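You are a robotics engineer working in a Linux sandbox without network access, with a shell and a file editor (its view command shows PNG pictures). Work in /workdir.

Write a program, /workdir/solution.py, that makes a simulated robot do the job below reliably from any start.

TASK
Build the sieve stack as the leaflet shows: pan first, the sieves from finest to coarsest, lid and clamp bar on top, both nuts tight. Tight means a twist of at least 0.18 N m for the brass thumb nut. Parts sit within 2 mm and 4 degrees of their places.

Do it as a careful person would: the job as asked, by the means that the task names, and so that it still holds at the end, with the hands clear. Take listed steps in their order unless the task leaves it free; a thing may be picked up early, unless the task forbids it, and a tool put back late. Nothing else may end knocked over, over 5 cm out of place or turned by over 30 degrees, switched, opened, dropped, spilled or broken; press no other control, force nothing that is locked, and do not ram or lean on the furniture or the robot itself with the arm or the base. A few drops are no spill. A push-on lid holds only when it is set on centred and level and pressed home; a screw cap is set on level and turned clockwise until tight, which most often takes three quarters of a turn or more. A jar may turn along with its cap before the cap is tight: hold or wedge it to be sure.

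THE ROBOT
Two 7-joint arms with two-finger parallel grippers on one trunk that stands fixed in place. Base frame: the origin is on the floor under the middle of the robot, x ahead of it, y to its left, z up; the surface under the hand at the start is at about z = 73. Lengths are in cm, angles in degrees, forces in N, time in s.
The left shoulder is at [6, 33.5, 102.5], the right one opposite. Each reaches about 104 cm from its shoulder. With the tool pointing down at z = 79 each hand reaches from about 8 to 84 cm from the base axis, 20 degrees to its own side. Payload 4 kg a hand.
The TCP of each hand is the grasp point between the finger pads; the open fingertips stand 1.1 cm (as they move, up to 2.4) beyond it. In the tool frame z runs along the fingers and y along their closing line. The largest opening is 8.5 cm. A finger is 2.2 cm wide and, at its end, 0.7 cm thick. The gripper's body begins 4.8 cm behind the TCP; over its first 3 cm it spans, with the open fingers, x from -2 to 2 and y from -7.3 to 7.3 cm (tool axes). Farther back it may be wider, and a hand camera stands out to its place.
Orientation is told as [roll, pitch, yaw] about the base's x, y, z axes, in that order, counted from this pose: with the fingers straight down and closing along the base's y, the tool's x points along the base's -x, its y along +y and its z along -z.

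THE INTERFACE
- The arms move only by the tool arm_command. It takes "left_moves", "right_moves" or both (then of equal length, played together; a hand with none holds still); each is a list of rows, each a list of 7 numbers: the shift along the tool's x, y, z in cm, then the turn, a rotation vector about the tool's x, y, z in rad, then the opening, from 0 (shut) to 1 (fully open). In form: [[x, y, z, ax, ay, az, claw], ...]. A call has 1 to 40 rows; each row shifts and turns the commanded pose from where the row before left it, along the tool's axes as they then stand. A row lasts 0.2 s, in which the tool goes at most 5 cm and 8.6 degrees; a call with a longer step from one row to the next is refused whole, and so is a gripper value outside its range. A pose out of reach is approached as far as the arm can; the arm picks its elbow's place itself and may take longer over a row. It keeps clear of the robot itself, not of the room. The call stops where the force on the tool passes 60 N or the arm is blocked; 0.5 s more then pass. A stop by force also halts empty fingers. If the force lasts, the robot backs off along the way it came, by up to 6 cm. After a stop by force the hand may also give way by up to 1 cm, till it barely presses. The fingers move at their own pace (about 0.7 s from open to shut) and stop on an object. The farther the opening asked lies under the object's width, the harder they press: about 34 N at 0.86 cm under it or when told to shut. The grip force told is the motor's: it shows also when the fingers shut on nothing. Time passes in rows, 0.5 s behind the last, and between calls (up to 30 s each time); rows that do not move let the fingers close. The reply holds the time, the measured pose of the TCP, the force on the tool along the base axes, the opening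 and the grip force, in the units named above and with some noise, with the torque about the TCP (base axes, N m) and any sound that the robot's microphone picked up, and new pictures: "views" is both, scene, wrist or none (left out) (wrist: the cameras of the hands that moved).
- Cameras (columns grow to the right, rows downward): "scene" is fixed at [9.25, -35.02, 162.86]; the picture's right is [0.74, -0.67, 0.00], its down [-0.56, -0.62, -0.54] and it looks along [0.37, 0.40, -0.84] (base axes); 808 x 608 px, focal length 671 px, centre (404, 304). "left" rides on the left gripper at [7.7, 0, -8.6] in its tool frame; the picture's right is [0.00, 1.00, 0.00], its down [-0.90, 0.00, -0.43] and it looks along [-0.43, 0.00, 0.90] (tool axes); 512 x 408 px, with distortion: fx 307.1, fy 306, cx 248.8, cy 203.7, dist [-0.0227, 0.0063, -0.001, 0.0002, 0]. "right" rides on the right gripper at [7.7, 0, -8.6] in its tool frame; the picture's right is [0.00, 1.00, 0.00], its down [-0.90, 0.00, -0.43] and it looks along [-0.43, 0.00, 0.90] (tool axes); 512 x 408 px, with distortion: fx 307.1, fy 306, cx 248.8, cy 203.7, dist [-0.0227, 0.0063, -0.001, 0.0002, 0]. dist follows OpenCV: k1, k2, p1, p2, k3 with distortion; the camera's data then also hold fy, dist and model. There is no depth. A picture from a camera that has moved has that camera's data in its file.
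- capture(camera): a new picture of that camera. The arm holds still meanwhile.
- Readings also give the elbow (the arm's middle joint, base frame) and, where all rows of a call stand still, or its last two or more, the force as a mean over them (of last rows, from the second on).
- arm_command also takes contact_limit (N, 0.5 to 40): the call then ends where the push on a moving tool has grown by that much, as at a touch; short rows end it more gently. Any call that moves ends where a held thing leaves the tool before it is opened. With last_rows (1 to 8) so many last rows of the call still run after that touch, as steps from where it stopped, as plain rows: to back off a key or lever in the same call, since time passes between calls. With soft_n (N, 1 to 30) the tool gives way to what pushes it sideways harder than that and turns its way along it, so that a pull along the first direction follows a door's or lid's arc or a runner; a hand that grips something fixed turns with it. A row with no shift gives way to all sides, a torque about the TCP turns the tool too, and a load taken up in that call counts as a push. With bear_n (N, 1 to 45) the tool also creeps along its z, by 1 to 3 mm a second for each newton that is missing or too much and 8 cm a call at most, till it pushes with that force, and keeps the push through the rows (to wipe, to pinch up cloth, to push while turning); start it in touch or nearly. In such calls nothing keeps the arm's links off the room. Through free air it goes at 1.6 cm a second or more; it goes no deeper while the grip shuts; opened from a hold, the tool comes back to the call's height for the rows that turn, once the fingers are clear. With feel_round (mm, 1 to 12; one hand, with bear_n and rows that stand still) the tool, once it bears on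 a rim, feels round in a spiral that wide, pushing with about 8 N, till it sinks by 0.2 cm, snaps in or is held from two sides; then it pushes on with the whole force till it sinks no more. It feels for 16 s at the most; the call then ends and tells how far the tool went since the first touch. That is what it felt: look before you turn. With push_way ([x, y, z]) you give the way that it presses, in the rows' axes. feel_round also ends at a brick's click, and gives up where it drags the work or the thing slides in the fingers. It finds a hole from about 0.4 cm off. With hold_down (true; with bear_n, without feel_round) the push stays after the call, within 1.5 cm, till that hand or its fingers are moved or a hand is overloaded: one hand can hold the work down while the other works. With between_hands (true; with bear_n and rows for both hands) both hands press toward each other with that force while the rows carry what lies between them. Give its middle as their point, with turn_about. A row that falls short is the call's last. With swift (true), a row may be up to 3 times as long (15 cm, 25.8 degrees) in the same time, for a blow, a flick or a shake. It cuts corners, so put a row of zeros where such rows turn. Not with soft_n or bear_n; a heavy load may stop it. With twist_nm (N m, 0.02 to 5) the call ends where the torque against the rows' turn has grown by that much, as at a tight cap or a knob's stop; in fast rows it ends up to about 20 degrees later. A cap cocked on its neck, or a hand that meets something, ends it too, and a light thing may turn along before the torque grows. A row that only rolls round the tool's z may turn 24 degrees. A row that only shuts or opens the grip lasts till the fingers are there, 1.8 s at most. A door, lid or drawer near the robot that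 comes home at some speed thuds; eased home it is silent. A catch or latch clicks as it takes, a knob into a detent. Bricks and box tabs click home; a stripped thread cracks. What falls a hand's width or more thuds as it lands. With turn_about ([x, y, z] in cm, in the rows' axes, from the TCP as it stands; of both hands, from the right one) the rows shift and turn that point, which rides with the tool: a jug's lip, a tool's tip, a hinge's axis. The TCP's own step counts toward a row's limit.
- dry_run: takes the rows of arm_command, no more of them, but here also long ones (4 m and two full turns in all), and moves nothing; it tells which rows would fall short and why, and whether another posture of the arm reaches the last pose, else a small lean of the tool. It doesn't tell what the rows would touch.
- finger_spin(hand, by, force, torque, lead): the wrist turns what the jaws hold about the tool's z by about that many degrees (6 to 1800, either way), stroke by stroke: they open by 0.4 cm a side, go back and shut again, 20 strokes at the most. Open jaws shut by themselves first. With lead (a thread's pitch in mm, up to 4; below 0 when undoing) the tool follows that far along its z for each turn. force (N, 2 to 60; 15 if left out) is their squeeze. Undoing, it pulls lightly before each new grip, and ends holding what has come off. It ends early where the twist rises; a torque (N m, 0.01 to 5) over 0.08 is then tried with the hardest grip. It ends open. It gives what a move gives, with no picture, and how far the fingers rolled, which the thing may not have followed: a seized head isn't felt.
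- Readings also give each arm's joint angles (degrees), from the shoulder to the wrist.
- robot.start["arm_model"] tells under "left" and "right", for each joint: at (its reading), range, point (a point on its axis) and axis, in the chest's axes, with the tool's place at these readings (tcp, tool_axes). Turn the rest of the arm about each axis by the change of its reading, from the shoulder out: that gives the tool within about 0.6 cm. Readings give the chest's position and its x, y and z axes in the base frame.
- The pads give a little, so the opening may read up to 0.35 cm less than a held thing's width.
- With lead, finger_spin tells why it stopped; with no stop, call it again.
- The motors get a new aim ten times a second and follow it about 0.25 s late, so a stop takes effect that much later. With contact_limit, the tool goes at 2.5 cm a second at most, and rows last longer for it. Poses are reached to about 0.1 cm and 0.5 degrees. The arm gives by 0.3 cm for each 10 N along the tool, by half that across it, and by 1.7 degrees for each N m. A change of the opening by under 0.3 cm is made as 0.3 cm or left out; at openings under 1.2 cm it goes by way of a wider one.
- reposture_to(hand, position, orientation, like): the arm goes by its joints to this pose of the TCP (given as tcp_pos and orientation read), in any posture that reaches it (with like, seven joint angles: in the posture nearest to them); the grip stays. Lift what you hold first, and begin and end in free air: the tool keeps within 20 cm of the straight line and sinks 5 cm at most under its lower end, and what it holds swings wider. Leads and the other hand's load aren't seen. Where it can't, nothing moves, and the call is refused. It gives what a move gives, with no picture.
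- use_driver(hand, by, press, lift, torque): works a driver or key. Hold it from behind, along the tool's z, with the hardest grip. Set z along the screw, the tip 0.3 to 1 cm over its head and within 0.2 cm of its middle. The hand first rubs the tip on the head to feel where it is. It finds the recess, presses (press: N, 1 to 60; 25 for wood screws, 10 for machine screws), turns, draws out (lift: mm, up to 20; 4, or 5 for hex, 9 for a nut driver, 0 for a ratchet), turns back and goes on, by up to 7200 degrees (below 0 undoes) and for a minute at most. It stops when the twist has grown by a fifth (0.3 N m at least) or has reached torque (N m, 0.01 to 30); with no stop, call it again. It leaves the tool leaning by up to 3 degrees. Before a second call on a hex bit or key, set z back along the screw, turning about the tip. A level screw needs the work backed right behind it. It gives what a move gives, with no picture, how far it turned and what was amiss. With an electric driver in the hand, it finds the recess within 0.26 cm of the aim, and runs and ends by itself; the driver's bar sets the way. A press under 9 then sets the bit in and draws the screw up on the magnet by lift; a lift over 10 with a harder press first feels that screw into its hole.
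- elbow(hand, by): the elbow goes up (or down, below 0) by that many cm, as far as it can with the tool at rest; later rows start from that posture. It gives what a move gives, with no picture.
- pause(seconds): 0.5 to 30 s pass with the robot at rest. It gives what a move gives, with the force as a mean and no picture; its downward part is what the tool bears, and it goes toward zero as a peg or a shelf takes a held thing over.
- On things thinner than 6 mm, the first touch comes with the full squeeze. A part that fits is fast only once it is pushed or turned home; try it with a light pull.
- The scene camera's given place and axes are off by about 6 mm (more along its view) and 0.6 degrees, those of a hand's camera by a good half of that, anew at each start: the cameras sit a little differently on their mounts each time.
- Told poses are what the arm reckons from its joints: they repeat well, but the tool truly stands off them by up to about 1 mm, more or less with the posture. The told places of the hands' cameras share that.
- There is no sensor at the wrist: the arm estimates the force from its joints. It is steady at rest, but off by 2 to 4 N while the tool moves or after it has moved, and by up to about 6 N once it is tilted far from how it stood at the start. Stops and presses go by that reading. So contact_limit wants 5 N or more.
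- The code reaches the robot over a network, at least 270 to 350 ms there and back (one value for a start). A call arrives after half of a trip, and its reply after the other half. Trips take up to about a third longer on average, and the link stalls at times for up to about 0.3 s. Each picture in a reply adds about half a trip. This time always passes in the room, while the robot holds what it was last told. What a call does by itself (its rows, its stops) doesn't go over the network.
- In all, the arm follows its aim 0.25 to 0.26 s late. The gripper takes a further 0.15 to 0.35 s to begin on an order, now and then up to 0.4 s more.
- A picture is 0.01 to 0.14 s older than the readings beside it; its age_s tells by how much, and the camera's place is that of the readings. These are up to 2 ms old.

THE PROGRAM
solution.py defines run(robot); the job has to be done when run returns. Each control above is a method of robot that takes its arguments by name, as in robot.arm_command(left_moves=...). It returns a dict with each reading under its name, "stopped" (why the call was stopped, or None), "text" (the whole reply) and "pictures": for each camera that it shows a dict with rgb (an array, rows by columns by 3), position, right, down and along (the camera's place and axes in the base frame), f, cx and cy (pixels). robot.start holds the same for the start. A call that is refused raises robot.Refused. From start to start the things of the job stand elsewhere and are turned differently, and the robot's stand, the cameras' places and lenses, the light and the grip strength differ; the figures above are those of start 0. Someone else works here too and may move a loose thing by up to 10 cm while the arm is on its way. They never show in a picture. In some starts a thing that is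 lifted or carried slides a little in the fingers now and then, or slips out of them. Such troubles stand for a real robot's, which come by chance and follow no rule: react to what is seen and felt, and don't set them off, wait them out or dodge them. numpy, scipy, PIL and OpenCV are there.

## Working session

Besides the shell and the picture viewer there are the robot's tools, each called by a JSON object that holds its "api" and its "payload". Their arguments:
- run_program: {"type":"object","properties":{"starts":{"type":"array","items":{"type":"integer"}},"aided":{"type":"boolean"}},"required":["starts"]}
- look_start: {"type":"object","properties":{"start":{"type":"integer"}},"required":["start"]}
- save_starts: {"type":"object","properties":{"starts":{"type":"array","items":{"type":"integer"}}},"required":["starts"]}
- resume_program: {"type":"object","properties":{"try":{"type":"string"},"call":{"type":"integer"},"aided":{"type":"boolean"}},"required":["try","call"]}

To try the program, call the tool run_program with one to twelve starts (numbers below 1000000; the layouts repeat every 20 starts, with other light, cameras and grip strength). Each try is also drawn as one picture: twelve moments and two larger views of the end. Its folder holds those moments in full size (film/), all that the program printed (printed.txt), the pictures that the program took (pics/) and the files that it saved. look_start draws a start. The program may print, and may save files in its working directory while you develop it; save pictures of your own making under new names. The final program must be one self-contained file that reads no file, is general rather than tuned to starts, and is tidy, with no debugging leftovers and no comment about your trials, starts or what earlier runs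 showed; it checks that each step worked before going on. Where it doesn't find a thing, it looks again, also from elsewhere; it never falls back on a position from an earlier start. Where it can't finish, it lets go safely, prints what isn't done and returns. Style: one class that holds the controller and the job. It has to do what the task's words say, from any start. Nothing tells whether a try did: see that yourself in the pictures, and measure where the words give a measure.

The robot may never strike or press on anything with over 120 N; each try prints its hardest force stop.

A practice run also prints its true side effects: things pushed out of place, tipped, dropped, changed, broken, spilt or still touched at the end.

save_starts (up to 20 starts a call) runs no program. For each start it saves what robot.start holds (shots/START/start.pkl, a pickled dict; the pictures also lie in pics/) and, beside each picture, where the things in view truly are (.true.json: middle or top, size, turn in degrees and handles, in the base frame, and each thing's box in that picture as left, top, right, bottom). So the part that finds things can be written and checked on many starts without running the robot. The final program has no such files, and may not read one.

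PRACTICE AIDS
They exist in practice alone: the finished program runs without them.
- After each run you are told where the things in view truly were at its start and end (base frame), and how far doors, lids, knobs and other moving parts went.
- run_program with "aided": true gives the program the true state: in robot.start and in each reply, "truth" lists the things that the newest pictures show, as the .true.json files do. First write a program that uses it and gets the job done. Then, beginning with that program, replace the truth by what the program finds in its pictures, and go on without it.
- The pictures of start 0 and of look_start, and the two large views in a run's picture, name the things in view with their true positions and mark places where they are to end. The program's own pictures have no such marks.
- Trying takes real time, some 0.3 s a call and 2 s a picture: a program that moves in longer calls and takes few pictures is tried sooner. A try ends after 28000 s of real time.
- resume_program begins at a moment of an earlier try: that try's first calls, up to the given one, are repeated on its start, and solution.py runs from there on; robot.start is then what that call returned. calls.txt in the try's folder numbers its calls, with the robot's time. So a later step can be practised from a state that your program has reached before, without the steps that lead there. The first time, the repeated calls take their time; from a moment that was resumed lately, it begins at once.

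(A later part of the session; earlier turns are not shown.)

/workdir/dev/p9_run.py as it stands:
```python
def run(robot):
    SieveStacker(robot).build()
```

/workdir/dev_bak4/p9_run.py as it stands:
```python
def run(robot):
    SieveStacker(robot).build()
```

```bash
cd /workdir && sed -n 80,560p solution.py
```

```text
def tilt(transform):
    return angle_between(transform[:3, 2], UP)


def align(source, target):
    """The shortest turn that takes one direction to another."""
    axis = np.cross(source, target)
    if np.linalg.norm(axis) < 1e-9:
        axis = np.cross(source, np.eye(3)[np.argmin(np.abs(source))])
    return turn(unit(axis), angle_between(source, target))


def nudge(transform, step):
    """The transform shifted by step[:3] and turned by step[3:] about its own origin."""
    return pose(cv2.Rodrigues(np.asarray(step[3:], float))[0] @ transform[:3, :3],
                transform[:3, 3] + step[:3])


# ---------------------------------------------------------------- shapes

def cylinder(radius, low, high, x=0.0, y=0.0, bore=0.0):
    """An upright cylinder, or with a bore a tube."""
    return SimpleNamespace(radius=radius, bore=bore, low=np.array([x - radius, y - radius, low]),
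                           high=np.array([x + radius, y + radius, high]))


def box(xs, ys, zs):
    low, high = np.sort([xs, ys, zs]).T
    return SimpleNamespace(radius=0.0, bore=0.0, low=low, high=high)


def circle(radius, z, x=0.0, y=0.0):
    """Points and tangents along a level circle."""
    angles = np.linspace(0, 2 * np.pi, int(np.clip(2 * np.pi * radius / 0.3, 16, 72)), endpoint=False)
    cos, sin, zero = np.cos(angles), np.sin(angles), np.zeros_like(angles)
    return np.c_[x + radius * cos, y + radius * sin, z + zero, -sin, cos, zero]


def line(start, end):
    """Points and tangents along a straight edge."""
    start, end = np.asarray(start, float), np.asarray(end, float)
    count = max(2, int(np.linalg.norm(end - start) / 0.35))
    parts = (np.arange(count)[:, None] + 0.5) / count
    return np.c_[start + parts * (end - start), np.tile(unit(end - start), (count, 1))]


def rims(*profile, y=0.0):
    """Circles round an upright axis, each given as (radius, height)."""
    return [circle(radius, z, 0.0, y) for radius, z in profile]


def corners(solid):
    return np.array(list(itertools.product(*zip(solid.low, solid.high))))


def box_edges(solid, low_too=True):
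    return [line(a, b) for a, b in itertools.combinations(corners(solid), 2)
            if np.count_nonzero(a != b) == 1 and (low_too or min(a[2], b[2]) > solid.low[2])]


def skin(solids, spacing=1.4):
    """Points spread over the surfaces of the solids."""
    clouds = []
    for solid in solids:
        steps = [np.linspace(low, high, math.ceil((high - low) / spacing) + 1)
                 for low, high in zip(solid.low, solid.high)]
        if solid.radius:
            x, y = (solid.low[:2] + solid.high[:2]) / 2
            clouds += [circle(solid.radius, z, x, y)[::3, :3] for z in steps[2]]
        else:
            grid = np.array(list(itertools.product(*steps)))
            clouds.append(grid[((grid == solid.low) | (grid == solid.high)).any(1)])
    return np.vstack(clouds)


def shape(solids, edges=(np.zeros((0, 6)),), **traits):
    """A rigid body: its solids, the edges that pictures show of it, its bounds and whether it is round."""
    low, high = np.min([solid.low for solid in solids], axis=0), np.max([solid.high for solid in solids], axis=0)
    return SimpleNamespace(solids=solids, edges=np.vstack(edges), low=low, high=high,
                           round=all(solid.radius for solid in solids), **traits)


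def outline(body, eye):
    """The body's edges, with the sides of its cylinders as seen from a point in its frame."""
    edges = [body.edges]
    for solid in body.solids:
        middle = (solid.low[:2] + solid.high[:2]) / 2
        distance = np.linalg.norm(eye[:2] - middle)
        if solid.radius and distance > 1.2 * solid.radius and solid.high[2] - solid.low[2] > 1.0:
            toward, cos = (eye[:2] - middle) / distance, solid.radius / distance
            across = np.array([-toward[1], toward[0]]) * math.sqrt(1 - cos * cos)
            for side in (across, -across):
                x, y = middle + solid.radius * (cos * toward + side)
                edges.append(line((x, y, solid.low[2]), (x, y, solid.high[2])))
    return np.vstack(edges)


def hidden(solids, eye, points, margin):
    """Which points the solids, grown by the margin, hide from the eye."""
    rays = eye - points
    rays[np.abs(rays) < 1e-9] = 1e-9
    result = np.zeros(len(points), bool)
    for solid in solids:
        near, far = (solid.low - margin - points) / rays, (solid.high + margin - points) / rays
        enter, leave = np.minimum(near, far).max(1), np.maximum(near, far).min(1)
        if solid.radius:
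            offset = points[:, :2] - (solid.low[:2] + solid.high[:2]) / 2
            square = (rays[:, :2] ** 2).sum(1)
            closest = -(offset * rays[:, :2]).sum(1) / square
            half = closest ** 2 - ((offset ** 2).sum(1) - (solid.radius + margin) ** 2) / square
            root = np.where(half > 0, np.sqrt(np.abs(half)), -1.0)
            enter, leave = np.maximum(enter, closest - root), np.minimum(leave, closest + root)
        enter, leave = np.maximum(enter, 0.0), np.minimum(leave, 1.0)
        blocked = enter < leave
        if solid.bore:
            widest = np.maximum(*(((offset + end[:, None] * rays[:, :2]) ** 2).sum(1) for end in (enter, leave)))
            blocked &= widest > (solid.bore - margin) ** 2
        result |= blocked
    return result


def gap_to(solids, points):
    """Each point's distance from the nearest solid; below zero inside one."""
    result = np.full(points.shape[:-1], np.inf)
    for solid in solids:
        offset = points - (solid.low + solid.high) / 2
        beyond = np.abs(offset) - (solid.high - solid.low) / 2
        if solid.radius:
            radius = np.hypot(offset[..., 0], offset[..., 1])
            radial = np.maximum(radius - solid.radius, solid.bore - radius if solid.bore else -np.inf)
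            beyond = np.stack([radial, beyond[..., 2]], -1)
        outside = np.sqrt((np.maximum(beyond, 0.0) ** 2).sum(-1))
        result = np.minimum(result, outside + np.minimum(beyond.max(-1), 0.0))
    return result


def fingertip(width):
    """How far the fingertips stand beyond the TCP at an opening."""
    return math.sqrt(5.75 ** 2 - (width / 2 - 0.55) ** 2) - 3.3


def finger_solids(width):
    """The fingers and their links in the tool's frame."""
    tip, half = fingertip(width), width / 2
    solids = []
    for side in (1, -1):
        def span(inner, outer):
            return side * inner, side * outer
        solids += [box((-1.1, 1.1), span(half, half + 0.7), (tip - 3.75, tip)),
                   box((-0.9, 0.9), span(half + 0.6, half + 1.35), (tip - 3.75, tip - 0.5)),
                   box((-1.4, 1.4), span(half, half + 1.8), (tip - 4.3, tip - 3.7)),
                   box((-1.6, 1.6), span(half, half + 3.2), (tip - 5.2, tip - 4.3)),
                   box((-2.0, 2.0), span(0.3 + half / 2, 4.4 + 0.75 * half), (tip - 6.8, tip - 5.2)),
                   box((-2.0, 2.0), span(0.0, 6.4 + 0.28 * half), (-9.4, tip - 6.8))]
    return solids + [box((-2.0, 2.0), (-3.0, 3.0), (-10.0, -4.8))]




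# ---------------------------------------------------------------- fitting shapes to pictures

def make_view(picture, hand=None, width=0.0):
    """A picture with its camera; told is the camera's pose as the robot gives it."""
    axes = np.array([picture["right"], picture["down"], picture["along"]], float).T
    told = pose(Rotation.from_matrix(axes).as_matrix(), picture["position"])
    image = cv2.GaussianBlur(np.asarray(picture["rgb"], np.float32), (0, 0), 0.6)
    return SimpleNamespace(
        image=image, hand=hand, told=told, camera=told, fingers=finger_solids(width) if hand else [],
        tool=told @ inverse(CAMERA_MOUNT), dist=np.asarray(picture.get("dist", np.zeros(5)), float),
        focal=np.array([picture["f"], picture.get("fy", picture["f"])], float),
        centre=np.array([picture["cx"], picture["cy"]], float))


def project(view, points):
    """Pixels and depths of points of the base frame."""
    local = carry(inverse(view.camera), points)
    depth = np.maximum(local[..., 2], 1e-3)
    x, y = np.clip(local[..., 0] / depth, -3, 3), np.clip(local[..., 1] / depth, -3, 3)
    k1, k2, p1, p2, k3 = view.dist
    r = x * x + y * y
    gain = 1 + r * (k1 + r * (k2 + r * k3))
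    bent = np.stack([x * gain + 2 * p1 * x * y + p2 * (r + 2 * x * x),
                     y * gain + 2 * p2 * x * y + p1 * (r + 2 * y * y)], -1)
    return bent * view.focal + view.centre, local[..., 2]


def in_sight(view, points, others=(), margin=0.25):
    """Which points lie in the picture, hidden neither by the fingers nor by the other things."""
    pixels, depth = project(view, points)
    height, width = view.image.shape[:2]
    seen = (depth > 2) & (pixels > 3).all(1) & (pixels < (width - 4, height - 4)).all(1)
    for solids, place, grown in [(view.fingers, view.tool, margin)] + [(o.body.solids, o.pose, 0.1) for o in others]:
        back = inverse(place)
        seen[seen] = ~hidden(solids, carry(back, view.camera[:3, 3]), carry(back, points[seen]), grown)
    return seen


def sample(image, pixels):
    """Colours at an array of pixels of any shape."""
    flat = pixels.reshape(len(pixels), -1, 2).astype(np.float32)
    colours = cv2.remap(image, flat, None, cv2.INTER_LINEAR, borderMode=cv2.BORDER_REPLICATE)
    return colours.reshape(pixels.shape[:-1] + image.shape[2:])


def visible_edges(view, body, place, others):
    """The edges of the body that the view shows, in the body's frame."""
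    eye = carry(inverse(place), view.camera[:3, 3])
    edges = outline(body, eye)
    edges = edges[~hidden(body.solids, eye, edges[:, :3], -0.02)]
    edges = edges[in_sight(view, carry(place, edges[:, :3]), others)]
    if len(edges) < 2:
        return edges[:0]
    points, tangents = carry(place, edges[:, :3]), edges[:, 3:] @ place[:3, :3].T
    pixels = project(view, points)[0]
    along = project(view, points + 0.01 * tangents)[0] - pixels
    across = unit(along)[:, ::-1] * (1, -1)
    pairs = cKDTree(pixels).query_pairs(3.0, output_type="ndarray")
    apart = np.abs(((pixels[pairs[:, 0]] - pixels[pairs[:, 1]]) * across[pairs[:, 0]]).sum(1))
    separate = np.linalg.norm(points[pairs[:, 0]] - points[pairs[:, 1]], axis=1) > 0.6
    keep = np.linalg.norm(along, axis=1) > 0.002 * view.focal[0] / np.linalg.norm(points - view.camera[:3, 3], axis=1)
    keep[pairs[separate & (apart > 0.4) & (apart < 1.8)].ravel()] = False
    return edges[keep]


def match_edges(view, points, tangents, reach):
    """For each edge point: the offset in pixels to the picture's edge, that edge's strength from
    0 to 1, and how many pixels the point goes that way for each cm along the base's axes."""
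    pixels, depth = project(view, points)
    along = unit(project(view, points + 0.01 * tangents)[0] - pixels)
    across = along[:, ::-1] * (1, -1)
    steps = np.arange(-math.ceil(2 * reach) - 2, math.ceil(2 * reach) + 3) / 2
    grid = (pixels[:, None, None] + steps[:, None, None] * across[:, None, None]
            + np.array([-1.5, 0.0, 1.5])[:, None] * along[:, None, None])
    profile = sample(view.image, grid).mean(2)
    slope = np.linalg.norm(profile[:, 2:] - profile[:, :-2], axis=2)
    before, at, after = slope[:, :-2], slope[:, 1:-1], slope[:, 2:]
    contrast = at / (profile[:, 2:-2].mean(2) + 40.0)
    strength = np.where((at >= before) & (at > after), contrast ** 2 / (contrast ** 2 + 0.06 ** 2), 0.0)
    best = np.argmax(strength * contrast ** 0.3 * np.exp(-1.5 * (steps[2:-2] / reach) ** 2), axis=1)
    pick = np.arange(len(points)), best
    bend = np.minimum(before[pick] - 2 * at[pick] + after[pick], -1e-6)
    offset = steps[2:-2][best] + 0.25 * np.clip((before[pick] - after[pick]) / bend, -1, 1)
    slant = (across * (pixels - view.centre)).sum(1)
    gradient = np.c_[across * view.focal, -slant] / depth[:, None] @ view.camera[:3, :3].T
    return offset, strength[pick], gradient


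def edge_equations(view, edges, place, reach):
    """Weighted rows that ask for the step of the pose which lays the edges on the picture's."""
    points = carry(place, edges[:, :3])
    offset, strength, gradient = match_edges(view, points, edges[:, 3:] @ place[:3, :3].T, reach)
    rows = np.c_[gradient, np.cross(points - place[:3, 3], gradient)]
    return rows, offset, strength


def robust_solve(rows, offset, strength, scale, stiffness, pull=0.0):
    """Least squares that discounts offsets well over the scale; stiffness holds each unknown to pull."""
    step = np.zeros(rows.shape[1])
    for _ in range(3):
        weights = strength / (1 + ((offset - rows @ step) / scale) ** 2)
        step = np.linalg.solve(rows.T @ (rows * weights[:, None]) + np.diag(stiffness),
                               rows.T @ (weights * offset) + stiffness * pull)
    return step


def fit(body, place, views, others=(), reaches=FINE, stiffness=FREE, held_in=None):
    """The pose near the given one at which the body's edges match the views, and the share that do.
    The stiffness damps each step; along the axes of the frame held_in it also holds the pose to the given one."""
    axes, given = np.eye(6) if held_in is None else np.kron(np.eye(2), held_in[:3, :3]), place
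    for index, reach in enumerate(reaches):
        if index % 2 == 0:
            shown = [(view, visible_edges(view, body, place, others)) for view in views]
            shown = [(view, edges) for view, edges in shown if len(edges) >= 8]
        if not shown:
            return place, 0.0
        parts = [edge_equations(view, edges, place, reach) for view, edges in shown]
        rows, offset, strength = (np.concatenate(column) for column in zip(*parts))
        anchor = place if held_in is None else given
        pull = np.r_[anchor[:3, 3] - place[:3, 3], rotation_vector(anchor[:3, :3] @ place[:3, :3].T)]
        step = axes @ robust_solve(rows @ axes, offset, strength, 0.35 * reach, stiffness, pull @ axes)
        moved = nudge(place, step)
        place = pose((align(place[:3, 2], moved[:3, 2]) @ place)[:3, :3], moved[:3, 3]) if body.round else moved
    matched = strength * np.exp(-((offset - rows @ step) / 0.9) ** 2)
    return place, float(matched.sum() / (len(matched) + 10))


def fit_mount(base, views):
    """The error of a hand camera's mount and the base's pose, from views of the base."""
    error, place = np.eye(4), base.pose
    stiffness = np.r_[LEVEL, [4.0] * 3, [1e4] * 3]
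    for reach in (9, 7, 5, 4, 3, 2.5, 2, 1.5, 1.5):
        parts = []
        for view in views:
            view.camera = view.told @ error
            edges = visible_edges(view, base.body, place, ())
            if len(edges) >= 8:
                rows, offset, strength = edge_equations(view, edges, place, reach)
                about_camera = rows[:, 3:] + np.cross(place[:3, 3] - view.camera[:3, 3], rows[:, :3])
                axes = view.told[:3, :3]
                parts.append((np.c_[rows, -rows[:, :3] @ axes, -about_camera @ axes], offset, strength))
        if not parts:
            return np.eye(4), base.pose, 0.0
        rows, offset, strength = (np.concatenate(column) for column in zip(*parts))
        pull = np.r_[np.zeros(6), -error[:3, 3], -rotation_vector(error)]
        step = robust_solve(rows, offset, strength, 0.35 * reach, stiffness, pull)
        place, error = nudge(place, step[:6]), nudge(error, step[6:])
    return error, place, float(np.mean(strength * np.exp(-((offset - rows @ step) / 0.9) ** 2)))




# ---------------------------------------------------------------- the things of the job

POST_Y, STUD_TOP = 6.4, 19.8
PLATE = box((-5.5, 5.5), (-8.5, 8.5), (0.0, 2.2))
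BEAM = box((-7.98, 7.98), (-1.3, 1.3), (0.0, 1.17))
PLANK = box((-12.0, 12.0), (-36.0, 36.0), (-1.0, 0.0))

BASE = shape([PLATE] + [cylinder(radius, low, high, y=y) for y in (-POST_Y, POST_Y)
                        for radius, low, high in ((0.645, 2.2, 17.5), (0.39, 17.5, 19.7), (0.3, 19.7, STUD_TOP))],
             box_edges(PLATE, low_too=False) + rims((3.69, 2.2))
             + [rim for y in (-POST_Y, POST_Y) for rim in rims((0.645, 2.2), (0.645, 17.5), (0.3, STUD_TOP), y=y)])
BOARD = shape([PLANK], box_edges(PLANK, low_too=False))
TABLE = shape([box((-200.0, 200.0), (-200.0, 200.0), (-30.0, 0.0))])
WALL = shape([box((-200.0, 200.0), (-200.0, -62.0), (0.0, 200.0))])
LEAFLET = shape([box((-0.3, 6.0), (-21.5, 21.5), (0.0, 30.0))])


def grasp(pinch, width, opening, depths, slants, cost=0.0, slides=(0,), floor=-np.inf, faces=False):
    """A way to hold a body. The pads close on the pinch along the body's y, or with faces along its z; the pinch lies
    one of the depths beyond the TCP. The tool may lean about the closing line by the slants and hold off the pinch
    by the slides. The fingertips stay over the floor."""
    frame = shift(*pinch) @ (turn("z", math.degrees(math.atan2(pinch[1], pinch[0])) - 90) @ turn("x", -90)
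                             if faces else np.eye(4))
    return SimpleNamespace(frame=frame, width=width, opening=opening, depths=depths, slants=slants, cost=cost,
                           slides=slides, floor=floor, sides=(0, 180) if any(pinch[:2]) else (0,))


# The loose parts.
#   paint    points on the faces that have its colour
#   leans    the ways it mostly lies, as (degrees, in how many directions)
#   grasps   the grasp in which it is fitted, then those for a part that has fallen badly
#   rests    the leans at which it may be let go, with their costs: under 90 it rights itself, at 90 it lies on
#            its side, and beyond that it stays upside down, to be taken again where there is room
#   entry    how far it goes down into its seat; play: how far off it may be and still go in
#   thread   how far it is then screwed down
SLIGHT, ALL_ROUND = (0, 9, 18, 27), range(30, 151, 15)
RING_SOLIDS = [cylinder(3.6, 0.0, 0.77), cylinder(3.96, 0.77, 3.4, bore=3.7), cylinder(3.7, 0.77, 0.96)]
RING_RIMS = rims((3.96, 3.4), (3.7, 3.4), (3.96, 0.77), (3.7, 0.96), (3.6, 0.0))
RING_TRAITS = dict(paint=np.vstack(rims((3.83, 3.4), (3.96, 1.5), (3.96, 2.7), (3.7, 1.7), (3.7, 2.7))),
                   grasps=[grasp((0.0, 3.745, 2.5), 0.5, 3.0, (1.7,), SLIGHT, floor=1.3),
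                           grasp((0.0, 0.0, 1.6), 7.8, 8.5, (0.4,), ALL_ROUND, cost=1.0),
                           grasp((3.0, 0.0, 1.7), 3.3, 5.5, (1.2,), (0,), cost=4.0, faces=True)],
                   leans=((0, 1), (13, 4)), rests={0: 0.0, 25: 1.0, 45: 2.0, 55: 4.0, 90: 12.0, 150: 30.0},
                   entry=0.7, play=0.15, thread=0.0)
PAN = shape(RING_SOLIDS, RING_RIMS, **RING_TRAITS)
SIEVE = shape([cylinder(3.6, 0.0, 0.77, bore=3.38)] + RING_SOLIDS[1:],
              RING_RIMS + rims((3.4, 0.96), (3.38, 0.77), (3.38, 0.0)), **RING_TRAITS)
LID = shape([cylinder(3.6, 0.0, 0.77), cylinder(3.93, 0.77, 1.1), cylinder(1.375, 1.1, 2.38)],
            rims((3.93, 1.1), (1.375, 1.1), (1.375, 2.38), (3.6, 0.0)),
            paint=np.vstack(rims((3.4, 1.1), (2.2, 1.1), (3.0, 0.0))),
            grasps=[grasp((0.0, 0.0, 1.9), 2.75, 5.5, (1.8,), SLIGHT + (40,), floor=1.35),
                    grasp((0.0, 0.0, 0.93), 7.75, 8.5, (0.4, 0.8), ALL_ROUND, cost=1.0),
                    grasp((2.8, 0.0, 0.55), 1.0, 3.5, (1.6,), (0,), cost=3.0, faces=True)],
            leans=((0, 1), (13, 4)), rests={0: 0.0, 25: 1.0, 45: 2.0, 68: 4.0, 150: 30.0},
            entry=0.7, play=0.15, thread=0.0)
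BAR = shape([BEAM], box_edges(BEAM) + [circle(0.42, z, x) for x in (-POST_Y, POST_Y) for z in (0.0, 1.17)],
            paint=np.vstack([line((-5.5, y, z), (5.5, y, z)) for y, z in ((0, 0), (0, 1.17), (-1.3, 0.6), (1.3, 0.6))]),
            grasps=[grasp((0.0, 0.0, 0.85), 2.6, 4.5, (1.8,), SLIGHT + (45,), slides=(0, 2, 3.3), floor=0.28),
                    grasp((0.0, 0.3, 0.585), 1.1, 2.8, (1.8,), (0, 20, 40), cost=2.0, slides=(0, 3.3), faces=True)],
            leans=((0, 1), (7, 4)), rests={0: 0.0, 45: 2.0}, entry=2.3, play=0.12, thread=0.0)
NUT = shape([cylinder(1.5, 0.0, 0.31), cylinder(1.1, 0.31, 0.67), cylinder(1.5, 0.67, 1.9), cylinder(1.2, 1.9, 2.0)],
            rims((1.5, 0.0), (1.5, 0.31), (1.5, 0.67), (1.5, 1.9), (0.39, 2.0), (0.39, 0.0)),
            paint=np.vstack(rims((0.9, 0.0), (0.9, 2.0), (1.5, 1.3))),
            grasps=[grasp((0.0, 0.0, 1.05), 3.0, 5.0, (1.8,), (0,), floor=0.3),
                    grasp((0.0, 0.0, 1.05), 3.0, 5.0, (1.8,), (15, 30, 45, 60), floor=0.3),
                    grasp((0.0, 0.0, 1.35), 3.0, 5.0, (1.8,), (75, 90, 105)),
                    grasp((0.0, 0.0, 0.6), 3.0, 5.0, (1.8, 2.1), (120, 135, 150))],
            leans=((0, 1), (26, 6), (90, 12), (180, 1)), rests={0: 0.0, 15: 0.5, 30: 1.5, 90: 8.0, 165: 30.0},
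            entry=0.3, play=0.08, thread=0.8)

# The stack from the bottom up: each part's name, shape, colour, and its place in the frame of the base.
STACK = [("pan", PAN, "grey", shift(z=1.5)),
         ("finest sieve", SIEVE, "blue", shift(z=4.2)),
         ("fine sieve", SIEVE, "green", shift(z=6.9)),
         ("medium sieve", SIEVE, "gold", shift(z=9.6)),
         ("coarse sieve", SIEVE, "red", shift(z=12.3)),
         ("lid", LID, "grey", shift(z=15.0)),
         ("clamp bar", BAR, "grey", shift(z=17.5) @ turn("z", 90)),
         ("left nut", NUT, "gold", shift(0.0, POST_Y, 18.7)),
         ("right nut", NUT, "gold", shift(0.0, -POST_Y, 18.7))]
THREAD_PITCH = 0.125

# Log ratios red/green and blue/green, counted from those of the wooden table.
COLOURS = {"wood": (0.02, 0.0), "grey": (-0.17, 0.25), "blue": (-0.67, 0.79), "green": (-0.82, -0.27),
           "red": (1.0, 0.1), "gold": (0.07, -0.75)}
GRID = 0.4
GRID_X, GRID_Y = np.meshgrid(np.arange(14.0, 100.0, GRID), np.arange(-70.0, 70.0, GRID), indexing="ij")


def thing(name, body, colour="grey", seat=None, place=None):
    """Something on the table. grasp is the way it is held and grip its pose in the frame of the tool that holds it;
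    tried lists the tool poses from which it could not be taken."""
    return SimpleNamespace(name=name, body=body, colour=colour, seat=seat, pose=place,
                           grasp=None, grip=None, views=[], tried=[], done=False)


def middle(body, place):
    return carry(place, (body.low + body.high) / 2)


def upturned(body):
    """The turn that puts the body upside down where it is."""
    return shift(z=body.high[2]) @ turn("x", 180)


def lowest(body, place):
    return carry(place, body.edges[:, :3])[:, 2].min()


# ---------------------------------------------------------------- finding them

def log_ratios(colours):
    logs = np.log(colours + 6.0)
    return logs[..., [0, 2]] - logs[..., 1:2]


def likeness(colours, wood, colour):
    """From 0 to 1, how surely each of the colours is the named one."""
    ratios = log_ratios(colours) - wood
    distances = {name: np.linalg.norm(ratios - centre, axis=-1) for name, centre in COLOURS.items()}
    own = distances.pop(colour)
    return np.clip(0.5 + (np.min(list(distances.values()), axis=0) - own) / 0.15, 0.0, 1.0)


def colour_share(view, points, colour):
    """For each point, how surely the view shows that colour there."""
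    return likeness(sample(view.image, project(view, points)[0][None])[0], view.wood, colour)


def seen_cells(view, height, others=()):
    """The cells of the plan that the view shows at a height, and their points."""
    points = np.stack([GRID_X, GRID_Y, np.full_like(GRID_X, height)], -1).reshape(-1, 3)
    cells = np.flatnonzero(in_sight(view, points, others))
    cells = cells[::len(cells) // 32000 + 1]
    return cells, points[cells]


def wood_colour(views):
    """The colour that most of the table has in these views."""
    colours = []
    for view in views:
        points = seen_cells(view, TABLE_Z)[1]
        if len(points):
            colours.append(sample(view.image, project(view, points)[0][None])[0])
    ratios = log_ratios(np.vstack(colours))
    return np.median(ratios[ratios[:, 1] <= np.percentile(ratios[:, 1], 75)], axis=0)


def colour_plan(views, colour, height, others=()):
    """The table from above: how much of a colour the views show in each cell, and how well they see it."""
    total, weight = np.zeros(GRID_X.size), np.zeros(GRID_X.size)
    for view in views:
        cells, points = seen_cells(view, height, others)
        if len(cells):
            rays = view.camera[:3, 3] - points
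            steepness = (rays[:, 2] / np.linalg.norm(rays, axis=1)) ** 4
            total[cells] += steepness * colour_share(view, points, colour)
            weight[cells] += steepness
    return (total / np.maximum(weight, 1e-9)).reshape(GRID_X.shape), (weight > 0).reshape(GRID_X.shape) * 1.0


def stencil(body, yaw, behind):
    """The body's outline from above and a band round it, as masks on the plan's grid."""
    count = int((np.abs([body.low[:2], body.high[:2]]).max() + 5.0) / GRID)
    x, y = np.meshgrid(*[np.arange(-count, count + 1) * GRID] * 2, indexing="ij")
    points = carry(turn("z", -yaw), np.stack([x, y, np.full_like(x, 0.9)], -1))
    gap = gap_to(body.solids, points)
    return (gap < 0.1) * 1.0, ((gap > 0.7) & (gap < 2.2) & (behind | (points[..., 0] < 0))) * 1.0
```

```bash
cd /workdir && sed -n 560,760p solution.py
```

```text
def outline_peaks(plan, body, yaws, allowed, count, behind=True):
    """The places and turns at which the body's outline matches the plan best."""
    colour, seen = plan
    best, best_yaw = np.full(colour.shape, -1.0), np.zeros(colour.shape)
    for yaw in yaws:
        means = []
        for mask in stencil(body, yaw, behind):
            cover = cv2.filter2D(seen, -1, mask, borderType=cv2.BORDER_CONSTANT)
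            found = cv2.filter2D(colour, -1, mask, borderType=cv2.BORDER_CONSTANT)
            means.append(found / np.maximum(cover, 0.6 * mask.sum()))
        match = np.where(allowed, means[0] - means[1], -1.0)
        best_yaw[match > best] = yaw
        best = np.maximum(best, match)
    peaks = []
    while len(peaks) < count and best.max() > 0.08:
        cell = np.unravel_index(best.argmax(), best.shape)
        peaks.append((shift(GRID_X[cell], GRID_Y[cell]) @ turn("z", best_yaw[cell]), best[cell]))
        best[np.hypot(GRID_X - GRID_X[cell], GRID_Y - GRID_Y[cell]) < 3.5] = -1.0
    return peaks


def likeliest(part, fits, views, others):
    """The best of several fits. A round part looks much the same upside down: its colour and the number of its
    edges count too."""
    def evidence(result):
        place, score = result
        if not part.body.round or score < 0.25:
            return score - 0.25
        edges = sum(len(visible_edges(view, part.body, place, others)) for view in views)
        return (score - 0.25) * edges * (0.2 + shows_colour(part, place, views))

    return max(fits, key=evidence)


def best_fit(part, guesses, views, others=(), stiffness=FREE):
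    """The best of the part's fits that begin at the guesses."""
    rough = sorted((fit(part.body, guess, views, others, COARSE, stiffness) for guess in guesses), key=lambda r: -r[1])
    fits = [fit(part.body, place, views, others, FINE, stiffness) for place, _ in rough[:3]]
    return likeliest(part, fits, views, others)


def find_base(base, views):
    """The base's likeliest pose and how well it matches."""
    plan = colour_plan(views, base.colour, TABLE_Z + 3.0)
    peaks = outline_peaks(plan, base.body, range(-90, 90, 6), plan[1] > 0, 5)
    guesses = [shift(z=TABLE_Z + 1.0) @ place for place, _ in peaks]
    return best_fit(base, guesses, views, stiffness=LEVEL) if guesses else (None, 0.0)


def find_leaflet(views, base):
    """The pose of the leaflet that leans behind the base, or None where the views do not show it."""
    plan = colour_plan(views, "grey", TABLE_Z, [base])
    foot = shape([box((0.0, 3.0), (-21.0, 21.0), (0.0, 1.0))])
    peaks = outline_peaks(plan, foot, range(-32, 33, 2), GRID_X > base.pose[0, 3] + 12.0, 1, behind=False)
    return shift(z=TABLE_Z) @ peaks[0][0] @ turn("y", 27) if peaks and peaks[0][1] > 0.4 else None


def lying_guesses(body, spot, leans):
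    """Poses in which the body may lie over a spot; leans lists (degrees, in how many directions)."""
    guesses = []
    for lean, count in leans:
        for heading in np.arange(count) * 360.0 / count:
            place = spot @ turn((math.cos(math.radians(heading)), math.sin(math.radians(heading)), 0.0), lean)
            place = place @ shift(*-middle(body, np.eye(4)))
            guesses.append(shift(z=TABLE_Z + (0.1 if lean % 90 else 0.7) - lowest(body, place)) @ place)
    return guesses


def shows_colour(part, place, views):
    """The share of the part's painted faces that has its colour in the views."""
    shares = []
    for view in views:
        points = part.body.paint[:, :3]
        eye = carry(inverse(place), view.camera[:3, 3])
        points = carry(place, points[~hidden(part.body.solids, eye, points, -0.02)])
        points = points[in_sight(view, points)]
        shares += list(colour_share(view, points, part.colour)) if len(points) else []
    return sum(shares) / (len(shares) + 5)


def views_of(place, views, count):
    """The views that show a place best."""
    showing = [view for view in views if in_sight(view, place[None, :3, 3] + UP)[0]]
    return sorted(showing, key=lambda view: np.linalg.norm(view.camera[:3, 3] - place[:3, 3]))[:count]


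def colour_peaks(part, views, others, allowed):
    """The spots, among the allowed cells of the plan, where the part's colour and outline show best."""
    plan = colour_plan(views, part.colour, TABLE_Z + 0.7 + 0.6 * part.body.high[2], others[:1])
    for other in others:
        cells = np.stack([GRID_X, GRID_Y, np.full_like(GRID_X, middle(other.body, other.pose)[2])], -1)
        cells = carry(inverse(other.pose), cells)
        cells[..., 2] = 0.85
        allowed = allowed & (gap_to(other.body.solids, cells) > 0.7 * part.body.high[1])
    peaks = outline_peaks(plan, part.body, range(-90, 90, 6) if part.body is BAR else [0], allowed, 3)
    return [spot for spot, match in peaks if match >= 0.5 * peaks[0][1]]


def find_lying(part, views, others, spots):
    """Fits of the part, each with how well it matches, that lie on the table at the spots."""
    fits = []
    for spot in spots:
        near = views_of(shift(z=TABLE_Z + 1.0) @ spot, views, 4)
        if near:
            place, score = best_fit(part, lying_guesses(part.body, spot, part.body.leans), near, others)
            if abs(lowest(part.body, place) - TABLE_Z - 0.5) < 1.2 and shows_colour(part, place, near) > 0.3:
                fits.append((place, score))
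    return fits


def settled(body, place, score, views, others):
    """The fit laid flat on the board or the table, if that matches about as well as the free one."""
    lean = 90.0 * round(tilt(place) / 90.0)
    if abs(tilt(place) - lean) > 14.0:
        return place, score
    axis = place[:3, 2] * (1, 1, 0) if lean == 90.0 else UP * math.cos(math.radians(lean))
    centre = middle(body, place)
    flat = shift(*centre) @ align(place[:3, 2], axis) @ shift(*-centre) @ place
    height = lowest(body, flat) - TABLE_Z
    if not -0.6 < height < 1.6:
        return place, score
    flat, flat_score = fit(body, shift(z=(height > 0.5) - height) @ flat, views, others, FINE, RESTING)
    return (flat, flat_score) if flat_score > score - 0.04 else (place, score)


# ---------------------------------------------------------------- finding a part that has fallen

VOXEL, VOXELS = 0.5, (60, 60, 50)


def over_sphere(count):
    """Directions spread evenly over the sphere, from the top down."""
    z, angle = 1.0 - 2.0 * (np.arange(count) + 0.5) / count, 2.39996 * np.arange(count)
    return np.c_[np.sqrt(1 - z * z) * np.cos(angle), np.sqrt(1 - z * z) * np.sin(angle), z]


EDGE_WAYS = over_sphere(60)[:30]


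def attitudes(body):
    """Turns of the body, one of which is near to any way that it may lie."""
    ways = over_sphere(max(int(14.0 * body.high[0] ** 2), 80))
    if body.round:
        return [align(UP, way) for way in ways]
    return [turn("z", math.degrees(math.atan2(y, x))) @ turn("y", -math.degrees(math.asin(z))) @ turn("x", roll)
            for x, y, z in ways[:len(ways) // 2] for roll in (0, 60, 120)]


def strange_edges(view, colour, others):
    """For each of 12 directions in the picture, how far each pixel is from an edge that runs so,
    borders on the colour and belongs neither to the fingers nor to the others."""
    logs = 1000.0 * np.log(view.image + 40.0)
    dx, dy = cv2.Sobel(logs, -1, 1, 0), cv2.Sobel(logs, -1, 0, 1)
    known = np.zeros(view.image.shape[:2], np.uint8)
    for solid in view.fingers:
        pixels, depth = project(view, carry(view.tool, corners(solid)))
        if depth.min() > 1.0:
            cv2.fillConvexPoly(known, cv2.convexHull(pixels.astype(np.int32)), 1)
    known = cv2.dilate(known, np.ones((11, 11)))
    for other in others:
        shown = visible_edges(view, other.body, other.pose, [one for one in others if one is not other])
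        ends = [project(view, carry(other.pose, shown[:, :3] + way * shown[:, 3:]))[0] for way in (-0.2, 0.2)]
        cv2.polylines(known, list(np.stack(ends, 1).round().astype(np.int32)), False, 1, 3)
    edges = cv2.Canny(dx.astype(np.int16), dy.astype(np.int16), 200, 400, L2gradient=True) > 0
    edges &= (known == 0) & (cv2.blur(likeness(view.image, view.wood, colour), (7, 7)) > 0.15)
    doubled = np.arctan2(-2.0 * (dx * dy).sum(2), (dy * dy - dx * dx).sum(2))
    return np.minimum([cv2.distanceTransform(np.uint8(~edges | (np.cos(doubled - way) < 0.8)), cv2.DIST_L2, 3)
                       for way in np.arange(12) * math.tau / 12], 100.0)


def edge_support(view, strange, points, ways, slack):
    """For each of the ways and each point, from 0 to 1, how near the view has a strange edge that runs that way.
    The slack is in cm; edges that run every way, as in a mesh, do not count."""
    pixels, depth = project(view, points)
    inside = np.clip(pixels, 0, np.array(strange.shape[:0:-1]) - 1)
    column, row = inside.round().astype(int).T
    near = np.exp(-(strange[:, row, column] * (depth / view.focal[0] / slack).astype(np.float32)) ** 2)
    near = np.maximum(near - near.mean(0), 0.0) * ((inside == pixels).all(1) & (depth > 5.0))
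    x, y = ((pixels - view.centre) / view.focal).astype(np.float32).T
    right, down, along = np.moveaxis(ways @ view.camera[:3, :3], -1, 0).astype(np.float32)
    sectors = np.round(np.arctan2(down - y * along, right - x * along) * (12 / math.pi)).astype(np.int8) % 12
    return near[sectors, np.arange(len(points))]


def strange_share(part, place, views, stranges, others):
    """The share of the part's edges, at a pose, that lie on strange edges of the views."""
    support = []
    for view, strange in zip(views, stranges):
        shown = visible_edges(view, part.body, place, others)
        support += list(edge_support(view, strange, carry(place, shown[:, :3]), shown[:, 3:] @ place[:3, :3].T, 0.2))
    return sum(support) / (len(support) + 10)


def fallen_guesses(body, views, stranges, spot, count):
    """The poses round a spot, at any height and in any attitude, for which most strange edges of the views vote."""
    centre = middle(body, np.eye(4))
    points = np.r_[spot[:2] - VOXEL * VOXELS[0] / 2, TABLE_Z - VOXEL] + VOXEL * np.indices(VOXELS).reshape(3, -1).T
    votes = sum(edge_support(view, strange, points, EDGE_WAYS[:, None], 0.45) for view, strange in zip(views, stranges))
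    margin = 20 * VOXELS[1] * VOXELS[2]
    votes = np.pad(np.uint16(600.0 * (votes / len(views)) ** 1.5), ((0, 0), (margin, margin)))
```

```bash
cd /workdir && wc -l dev/p*.py && grep -n "def " dev/p6_arm.py dev/p7_job.py dev/p9_run.py && sed -n 1,215p dev/p7_job.py
```

```text
   34 dev/p0_head.py
  200 dev/p1_geom.py
  150 dev/p2_track.py
  432 dev/p3_parts.py
  217 dev/p4_plan.py
  117 dev/p5_grasp.py
  176 dev/p6_arm.py
  518 dev/p7_job.py
    2 dev/p9_run.py
 1846 total
dev/p6_arm.py:13:    def __init__(self, robot):
dev/p6_arm.py:31:    def measured(self, hand):
dev/p6_arm.py:37:    def wrist_roll(self, hand):
dev/p6_arm.py:40:    def command(self, control, **arguments):
dev/p6_arm.py:45:    def safe_rows(self, hand, tools, rows):
dev/p6_arm.py:54:    def move(self, hand, tools, width=None, look=False, bound=False, **options):
dev/p6_arm.py:80:    def go(self, hand, goal, step=4.5, **options):
dev/p6_arm.py:84:    def rise(self, hand, height, **options):
dev/p6_arm.py:87:    def set_fingers(self, hand, width):
dev/p6_arm.py:90:    def obstacles(self, hand, but=None):
dev/p6_arm.py:95:    def travel(self, hand, goal, width=None, look=False):
dev/p6_arm.py:113:    def reposture(self, hand):
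dev/p6_arm.py:124:    def parking(self, hand):
dev/p6_arm.py:128:    def park(self, hand):
dev/p6_arm.py:137:    def view_of(self, hand, reply):
dev/p6_arm.py:143:    def calibrated(self, view):
dev/p6_arm.py:149:    def view_costs(self, hand, tools):
dev/p6_arm.py:152:    def look_from(self, hand, tools):
dev/p6_arm.py:162:    def look_at(self, hand, target, distance, count):
dev/p7_job.py:1:    def locate_base(self):
dev/p7_job.py:20:    def place_table(self):
dev/p7_job.py:24:    def place_base(self, place):
dev/p7_job.py:31:    def follow_base(self, views):
dev/p7_job.py:44:    def seek_base(self, hand):
dev/p7_job.py:54:    def regain_base(self, hand):
dev/p7_job.py:61:    def learn_wood(self, hand, views):
dev/p7_job.py:66:    def calibrate(self, hand, first):
dev/p7_job.py:85:    def survey(self, hand):
dev/p7_job.py:92:    def take_stock(self):
dev/p7_job.py:111:    def neighbours(self, part):
dev/p7_job.py:114:    def on_table(self, points):
dev/p7_job.py:122:    def find(self, part, views, spots=(), least=0.33):
dev/p7_job.py:146:    def search(self, part):
dev/p7_job.py:165:    def nearer_hand(self, point):
dev/p7_job.py:168:    def track(self, part, views, afresh=False):
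dev/p7_job.py:184:    def free_spot(self, hand, part):
dev/p7_job.py:194:    def plan(self, part):
dev/p7_job.py:213:    def look_closely(self, part):
dev/p7_job.py:222:    def reach_for(self, hand, part, hold):
dev/p7_job.py:241:    def pick_up(self, part):
dev/p7_job.py:260:    def holding(self, hand):
dev/p7_job.py:263:    def check_grip(self, hand, reply):
dev/p7_job.py:271:    def let_go(self, hand, width):
dev/p7_job.py:279:    def place_for(self, hand, target):
dev/p7_job.py:284:    def bring(self, hand, target):
dev/p7_job.py:302:    def lower(self, hand, place, start, end):
dev/p7_job.py:311:    def set_aside(self, hand):
dev/p7_job.py:323:    def put_in(self, hand):
dev/p7_job.py:337:    def insert(self, hand, on_base):
dev/p7_job.py:357:    def draw_true(self, hand, aside):
dev/p7_job.py:364:    def start_thread(self, hand):
dev/p7_job.py:376:    def release_at(self, hand, part, on_base):
dev/p7_job.py:394:    def in_seat(self, part):
dev/p7_job.py:400:    def regrip(self, hand, place):
dev/p7_job.py:410:    def twist_borne(self, hand):
dev/p7_job.py:417:    def screw_down(self, hand, nut):
dev/p7_job.py:444:    def fetch(self, part):
dev/p7_job.py:458:    def install(self, part):
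dev/p7_job.py:471:    def centre_stack(self):
dev/p7_job.py:495:    def build(self):
dev/p7_job.py:512:    def withdraw(self):
dev/p9_run.py:1:def run(robot):
    def locate_base(self):
        """Finds the base from high up, well enough to move round it."""
        best = None, 0.0
        for spots in ((), ((54.0, 14.0), (36.0, 8.0), (50.0, 34.0))):
            for hand in sorted(SIDE, key=lambda one: -abs(self.aim[one][1, 3])):
                if self.readings[hand + "_joint angles"][1] < 0:
                    self.reposture(hand)
                tools = [pose(home(hand)[:3, :3], (x, y * SIDE[hand], HOME_Z)) for x, y in spots]
                views = self.look_from(hand, tools + [home(hand)])
                if views:
                    self.learn_wood(hand, views)
                    best = max(best, find_base(self.base, views), key=lambda result: result[1])
            if best[1] > 0.53:
                break
        if best[1] < 0.4:
            raise RuntimeError("the base was not found")
        self.place_base(best[0])
        self.place_table()

    def place_table(self):
        """Sets the poses of what stands fixed round the base."""
        self.board.pose, self.wall.pose = self.base.pose @ shift(3.0), self.base.pose

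    def place_base(self, place):
        """Sets the pose of the base and of the parts that are fitted."""
        self.base.pose = pose(place[:3, :3], (*place[:2, 3], TABLE_Z + 1.0))
        for part in self.parts:
            if part.done:
                part.pose = self.base.pose @ part.seat

    def follow_base(self, views):
        """Keeps track of the base, which stands loose; False where the views do not show it near its place."""
        others = [part for part in self.parts if part.pose is not None]
        place, score = fit(BASE, self.base.pose, views, others, FINE, STANDING, np.eye(4))
        if score < 0.5:
            guesses = [self.base.pose @ shift(0.7 * x, 0.7 * y) @ turn("z", 6 * yaw)
                       for x, y, yaw in itertools.product((-1, 0, 1), repeat=3)]
            moved, moved_score = best_fit(self.base, guesses, views, others, RESTING)
            place, score = (moved, moved_score) if moved_score > score + 0.08 else (place, score)
        if score > 0.42:
            self.place_base(place)
        return score > 0.42

    def seek_base(self, hand):
        """Looks for the base with an empty hand."""
        views = self.look_at(hand, carry(self.base.pose, 8.0 * UP), 32.0, 3)
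        if not self.follow_base(views):
            place, score = find_base(self.base, views)
            if score < 0.25:
                raise RuntimeError("the base was not found again")
            self.place_base(place)
            self.follow_base(views)

    def regain_base(self, hand):
        """Takes the hand away and lets the other one look for the base."""
        self.rise(hand, max(TABLE_Z + 29.0 - self.aim[hand][2, 3], 0.0))
        self.park(hand)
        self.seek_base(OTHER[hand])
        self.park(OTHER[hand])

    def learn_wood(self, hand, views):
        self.wood[hand] = wood_colour(views)
        for view in views:
            self.calibrated(view)

    def calibrate(self, hand, first):
        """Measures how the hand's camera sits from views of the base, and ties the hand's frame to the base."""
        for _ in range(3):
            views = self.look_from(hand, calibration_poses(hand, self.base.pose[:3, 3]))
            error, place, score = fit_mount(self.base, views)
            if len(views) >= 4 and score > 0.4:
                break
            self.seek_base(hand)
        else:
            raise RuntimeError(f"the {hand} camera could not be calibrated on the base")
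        if first:
            self.place_base(place)
            if np.linalg.norm((self.base.pose - self.wall.pose)[:3, 3]) < 2.0:
                self.place_table()
        self.mount[hand], self.offset[hand] = error, self.base.pose[:3, 3] - place[:3, 3]
        self.bias[hand] = self.bias[hand] + self.offset[hand]
        self.aim[hand] = shift(*self.offset[hand]) @ self.aim[hand]
        return views

    def survey(self, hand):
        """Views of the hand's half of the table."""
        side, centre = SIDE[hand], self.base.pose[:3, 3]
        return self.look_from(hand, [
            viewpoint(centre + (x, side * y, 1.0), distance, side * yaw, pitch) for x, y, distance, yaw, pitch in
            ((15, 7, 35, 25, 0), (10, 27, 33, 45, 0), (3, 33, 32, 90, 8), (0, 20, 32, 120, 0))])

    def take_stock(self):
        """Calibrates both cameras and finds the leaflet and the parts."""
        views = []
        for hand in SIDE:
            self.park(OTHER[hand])
            close = self.calibrate(hand, first=not views)
            wide = self.survey(hand)
            self.wood[hand] = wood_colour(wide or close)
            views += close + wide
        for view in views:
            self.calibrated(view)
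        self.leaflet.pose = find_leaflet(views, self.base)
        for body, part in itertools.product((SIEVE, LID, PAN, BAR, NUT), self.parts):
            if part.body is body:
                self.find(part, views)
        left, right = self.parts[-2:]
        if left.pose is not None and right.pose is not None and left.pose[1, 3] < right.pose[1, 3]:
            left.pose, left.views, right.pose, right.views = right.pose, right.views, left.pose, left.views

    def neighbours(self, part):
        return [self.base] + [other for other in self.parts if other is not part and other.pose is not None]

    def on_table(self, points):
        """Which points lie over the table in front of the leaflet."""
        x, y = np.moveaxis(points[..., :2] - self.board.pose[:2, 3], -1, 0)
        inside = (-18.0 < x) & (x < 25.0) & (np.abs(y) < 54.0)
        if self.leaflet.pose is not None:
            inside &= carry(inverse(self.leaflet.pose), points * (1, 1, 0) + TABLE_Z * UP)[..., 0] < -1.0
        return inside

    def find(self, part, views, spots=(), least=0.33):
        """Whether the views show the part: lying on the table, or fallen in any way round one of the spots."""
        body, others = part.body, self.neighbours(part)
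        peaks = colour_peaks(part, views, others, self.on_table(np.stack([GRID_X, GRID_Y, 0.0 * GRID_X], -1)))
        fits = find_lying(part, views, others, peaks)
        if spots:
            guesses = [place for place, _ in fits] + [
                shift(z=share * body.entry) @ self.base.pose @ part.seat @ turn("y", lean)
                for share, lean in ((0.0, 0), (1.0, 0), (0.5, -10), (0.5, 10))]
            spots = apart(list(spots) + [peak[:3, 3] + (TABLE_Z + 2.0) * UP for peak in peaks], 9.0)
            fits = filter(None, (find_fallen(part, views, others, spot, guesses) for spot in spots))
            fits = [(place, score - 0.35 * (not is_borne(body, place, others + [self.table, self.board])))
                    for place, score in fits if self.on_table(middle(body, place))]
        taken = [middle(body, other.pose) for other in others if other.body is body]
        fits = [(place, score) for place, score in fits
                if all(np.linalg.norm(middle(body, place) - centre) > 1.5 for centre in taken)]
        place, score = max(fits, key=lambda result: result[1], default=(None, 0.0))
        if score < least:
            return False
        place = place @ upturned(body) if body is BAR and tilt(place) > 90.0 else place
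        part.views = views_of(place, views, 4)
        part.pose = settled(body, *fit(body, place, part.views, others), part.views, others)[0]
        return True

    def search(self, part):
        """Looks for a part that is not where it was: round that place, round the base and over the whole table."""
        print(f"Looking for the {part.name}.")
        top = carry(self.base.pose, UP * max([2.0] + [other.seat[2, 3] + 1.0 for other in self.parts if other.done]))
        last = top if part.pose is None else np.r_[middle(part.body, part.pose)[:2], TABLE_Z + 2.0]
        if np.linalg.norm((last - top)[:2]) < 13.0:
            last = np.r_[(last + top)[:2] / 2, top[2]]
        hand, part.pose, views = self.nearer_hand(last), None, []
        for one, spot in ((hand, last), (hand, None), (OTHER[hand], top), (OTHER[hand], None), (hand, top)):
            self.park(OTHER[one])
            new = self.survey(one) if spot is None else self.look_at(one, spot, 29.0, 3)
            if new and spot is not None and np.linalg.norm(spot - top) < 13.0:
                self.follow_base(new)
            views += new
            if new and self.find(part, views, [last, top]):
                return
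        if not self.find(part, views, [last, top], least=0.1):
            raise RuntimeError(f"the {part.name} was not found")

    def nearer_hand(self, point):
        return "left" if point[1] > self.base.pose[1, 3] else "right"

    def track(self, part, views, afresh=False):
        """Refines the part's pose with new views; False where it is no longer there."""
        body, others = part.body, self.neighbours(part)
        place, score = fit(body, part.pose, views, others, COARSE[1:] + FINE)
        if np.linalg.norm(middle(body, place) - middle(body, part.pose)) > 1.0 or score < 0.25:
            return False
        part.views = (views + part.views)[:5]
        guesses = [part.pose]
        if afresh:
            heading = math.degrees(math.atan2(part.pose[1, 0], part.pose[0, 0]))
            guesses += lying_guesses(body, shift(*middle(body, part.pose)[:2]) @ turn("z", heading), body.leans)
        part.pose = settled(body, *best_fit(part, guesses, part.views, others), part.views, others)[0]
        return True

    # ------------------------------------------------------------ taking and setting down

    def free_spot(self, hand, part):
        """A level spot on the hand's half of the board with room for the part."""
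        radius = part.body.high[0]
        spots = np.array([(x, SIDE[hand] * y, 0.0) for x in np.arange(radius - 10.0, 10.5 - radius)
                          for y in np.arange(radius + 10.0, 34.5 - radius)])
        room = np.min([gap_to(other.body.solids, carry(inverse(other.pose) @ self.board.pose, spots + UP))
                       for other in self.neighbours(part)], axis=0) - radius
        from_middle = np.linalg.norm(spots - (0.0, 24.0 * SIDE[hand], 0.0), axis=1)
        return self.board.pose @ shift(*spots[np.argmax(np.minimum(room, 8.0) - 0.1 * from_middle)])

    def plan(self, part):
        """The hand that is to take the part, the part's pose turned for it, the grasp, and the tool's pose in the
        part's frame. A part that cannot go straight to its seat is first laid on the board."""
        body = part.body
        for direct in (True, False) if tilt(part.pose) < 3.0 or body is not NUT else (False,):
            options = []
            for hand in SIDE:
                target = (seat_target(body, self.base.pose @ part.seat) if direct
                          else rest_target(body, self.free_spot(hand, part)))
                obstacles = [other for other in self.obstacles(hand, part) if other.body is not IDLE_HAND]
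                obstacles.append(thing("hand", IDLE_HAND, place=self.parking(OTHER[hand])))
                cost, *way = best_grasp(hand, part, body.grasps[:1] if direct else body.grasps, target, obstacles)
                across = max(SIDE[hand] * (self.base.pose[1, 3] - part.pose[1, 3]), 0.0)
                options.append((cost + 0.2 * across, hand, *way))
            cost, *way = min(options, key=lambda option: option[0])
            if cost < (20.0 if direct else np.inf):
                return way
        return None

    def look_closely(self, part):
        """Whether the part is still there, after a close look if its pose is not yet sure."""
        if part.body is not NUT and tilt(part.pose) < 1.0 and len(part.views) > 1:
```

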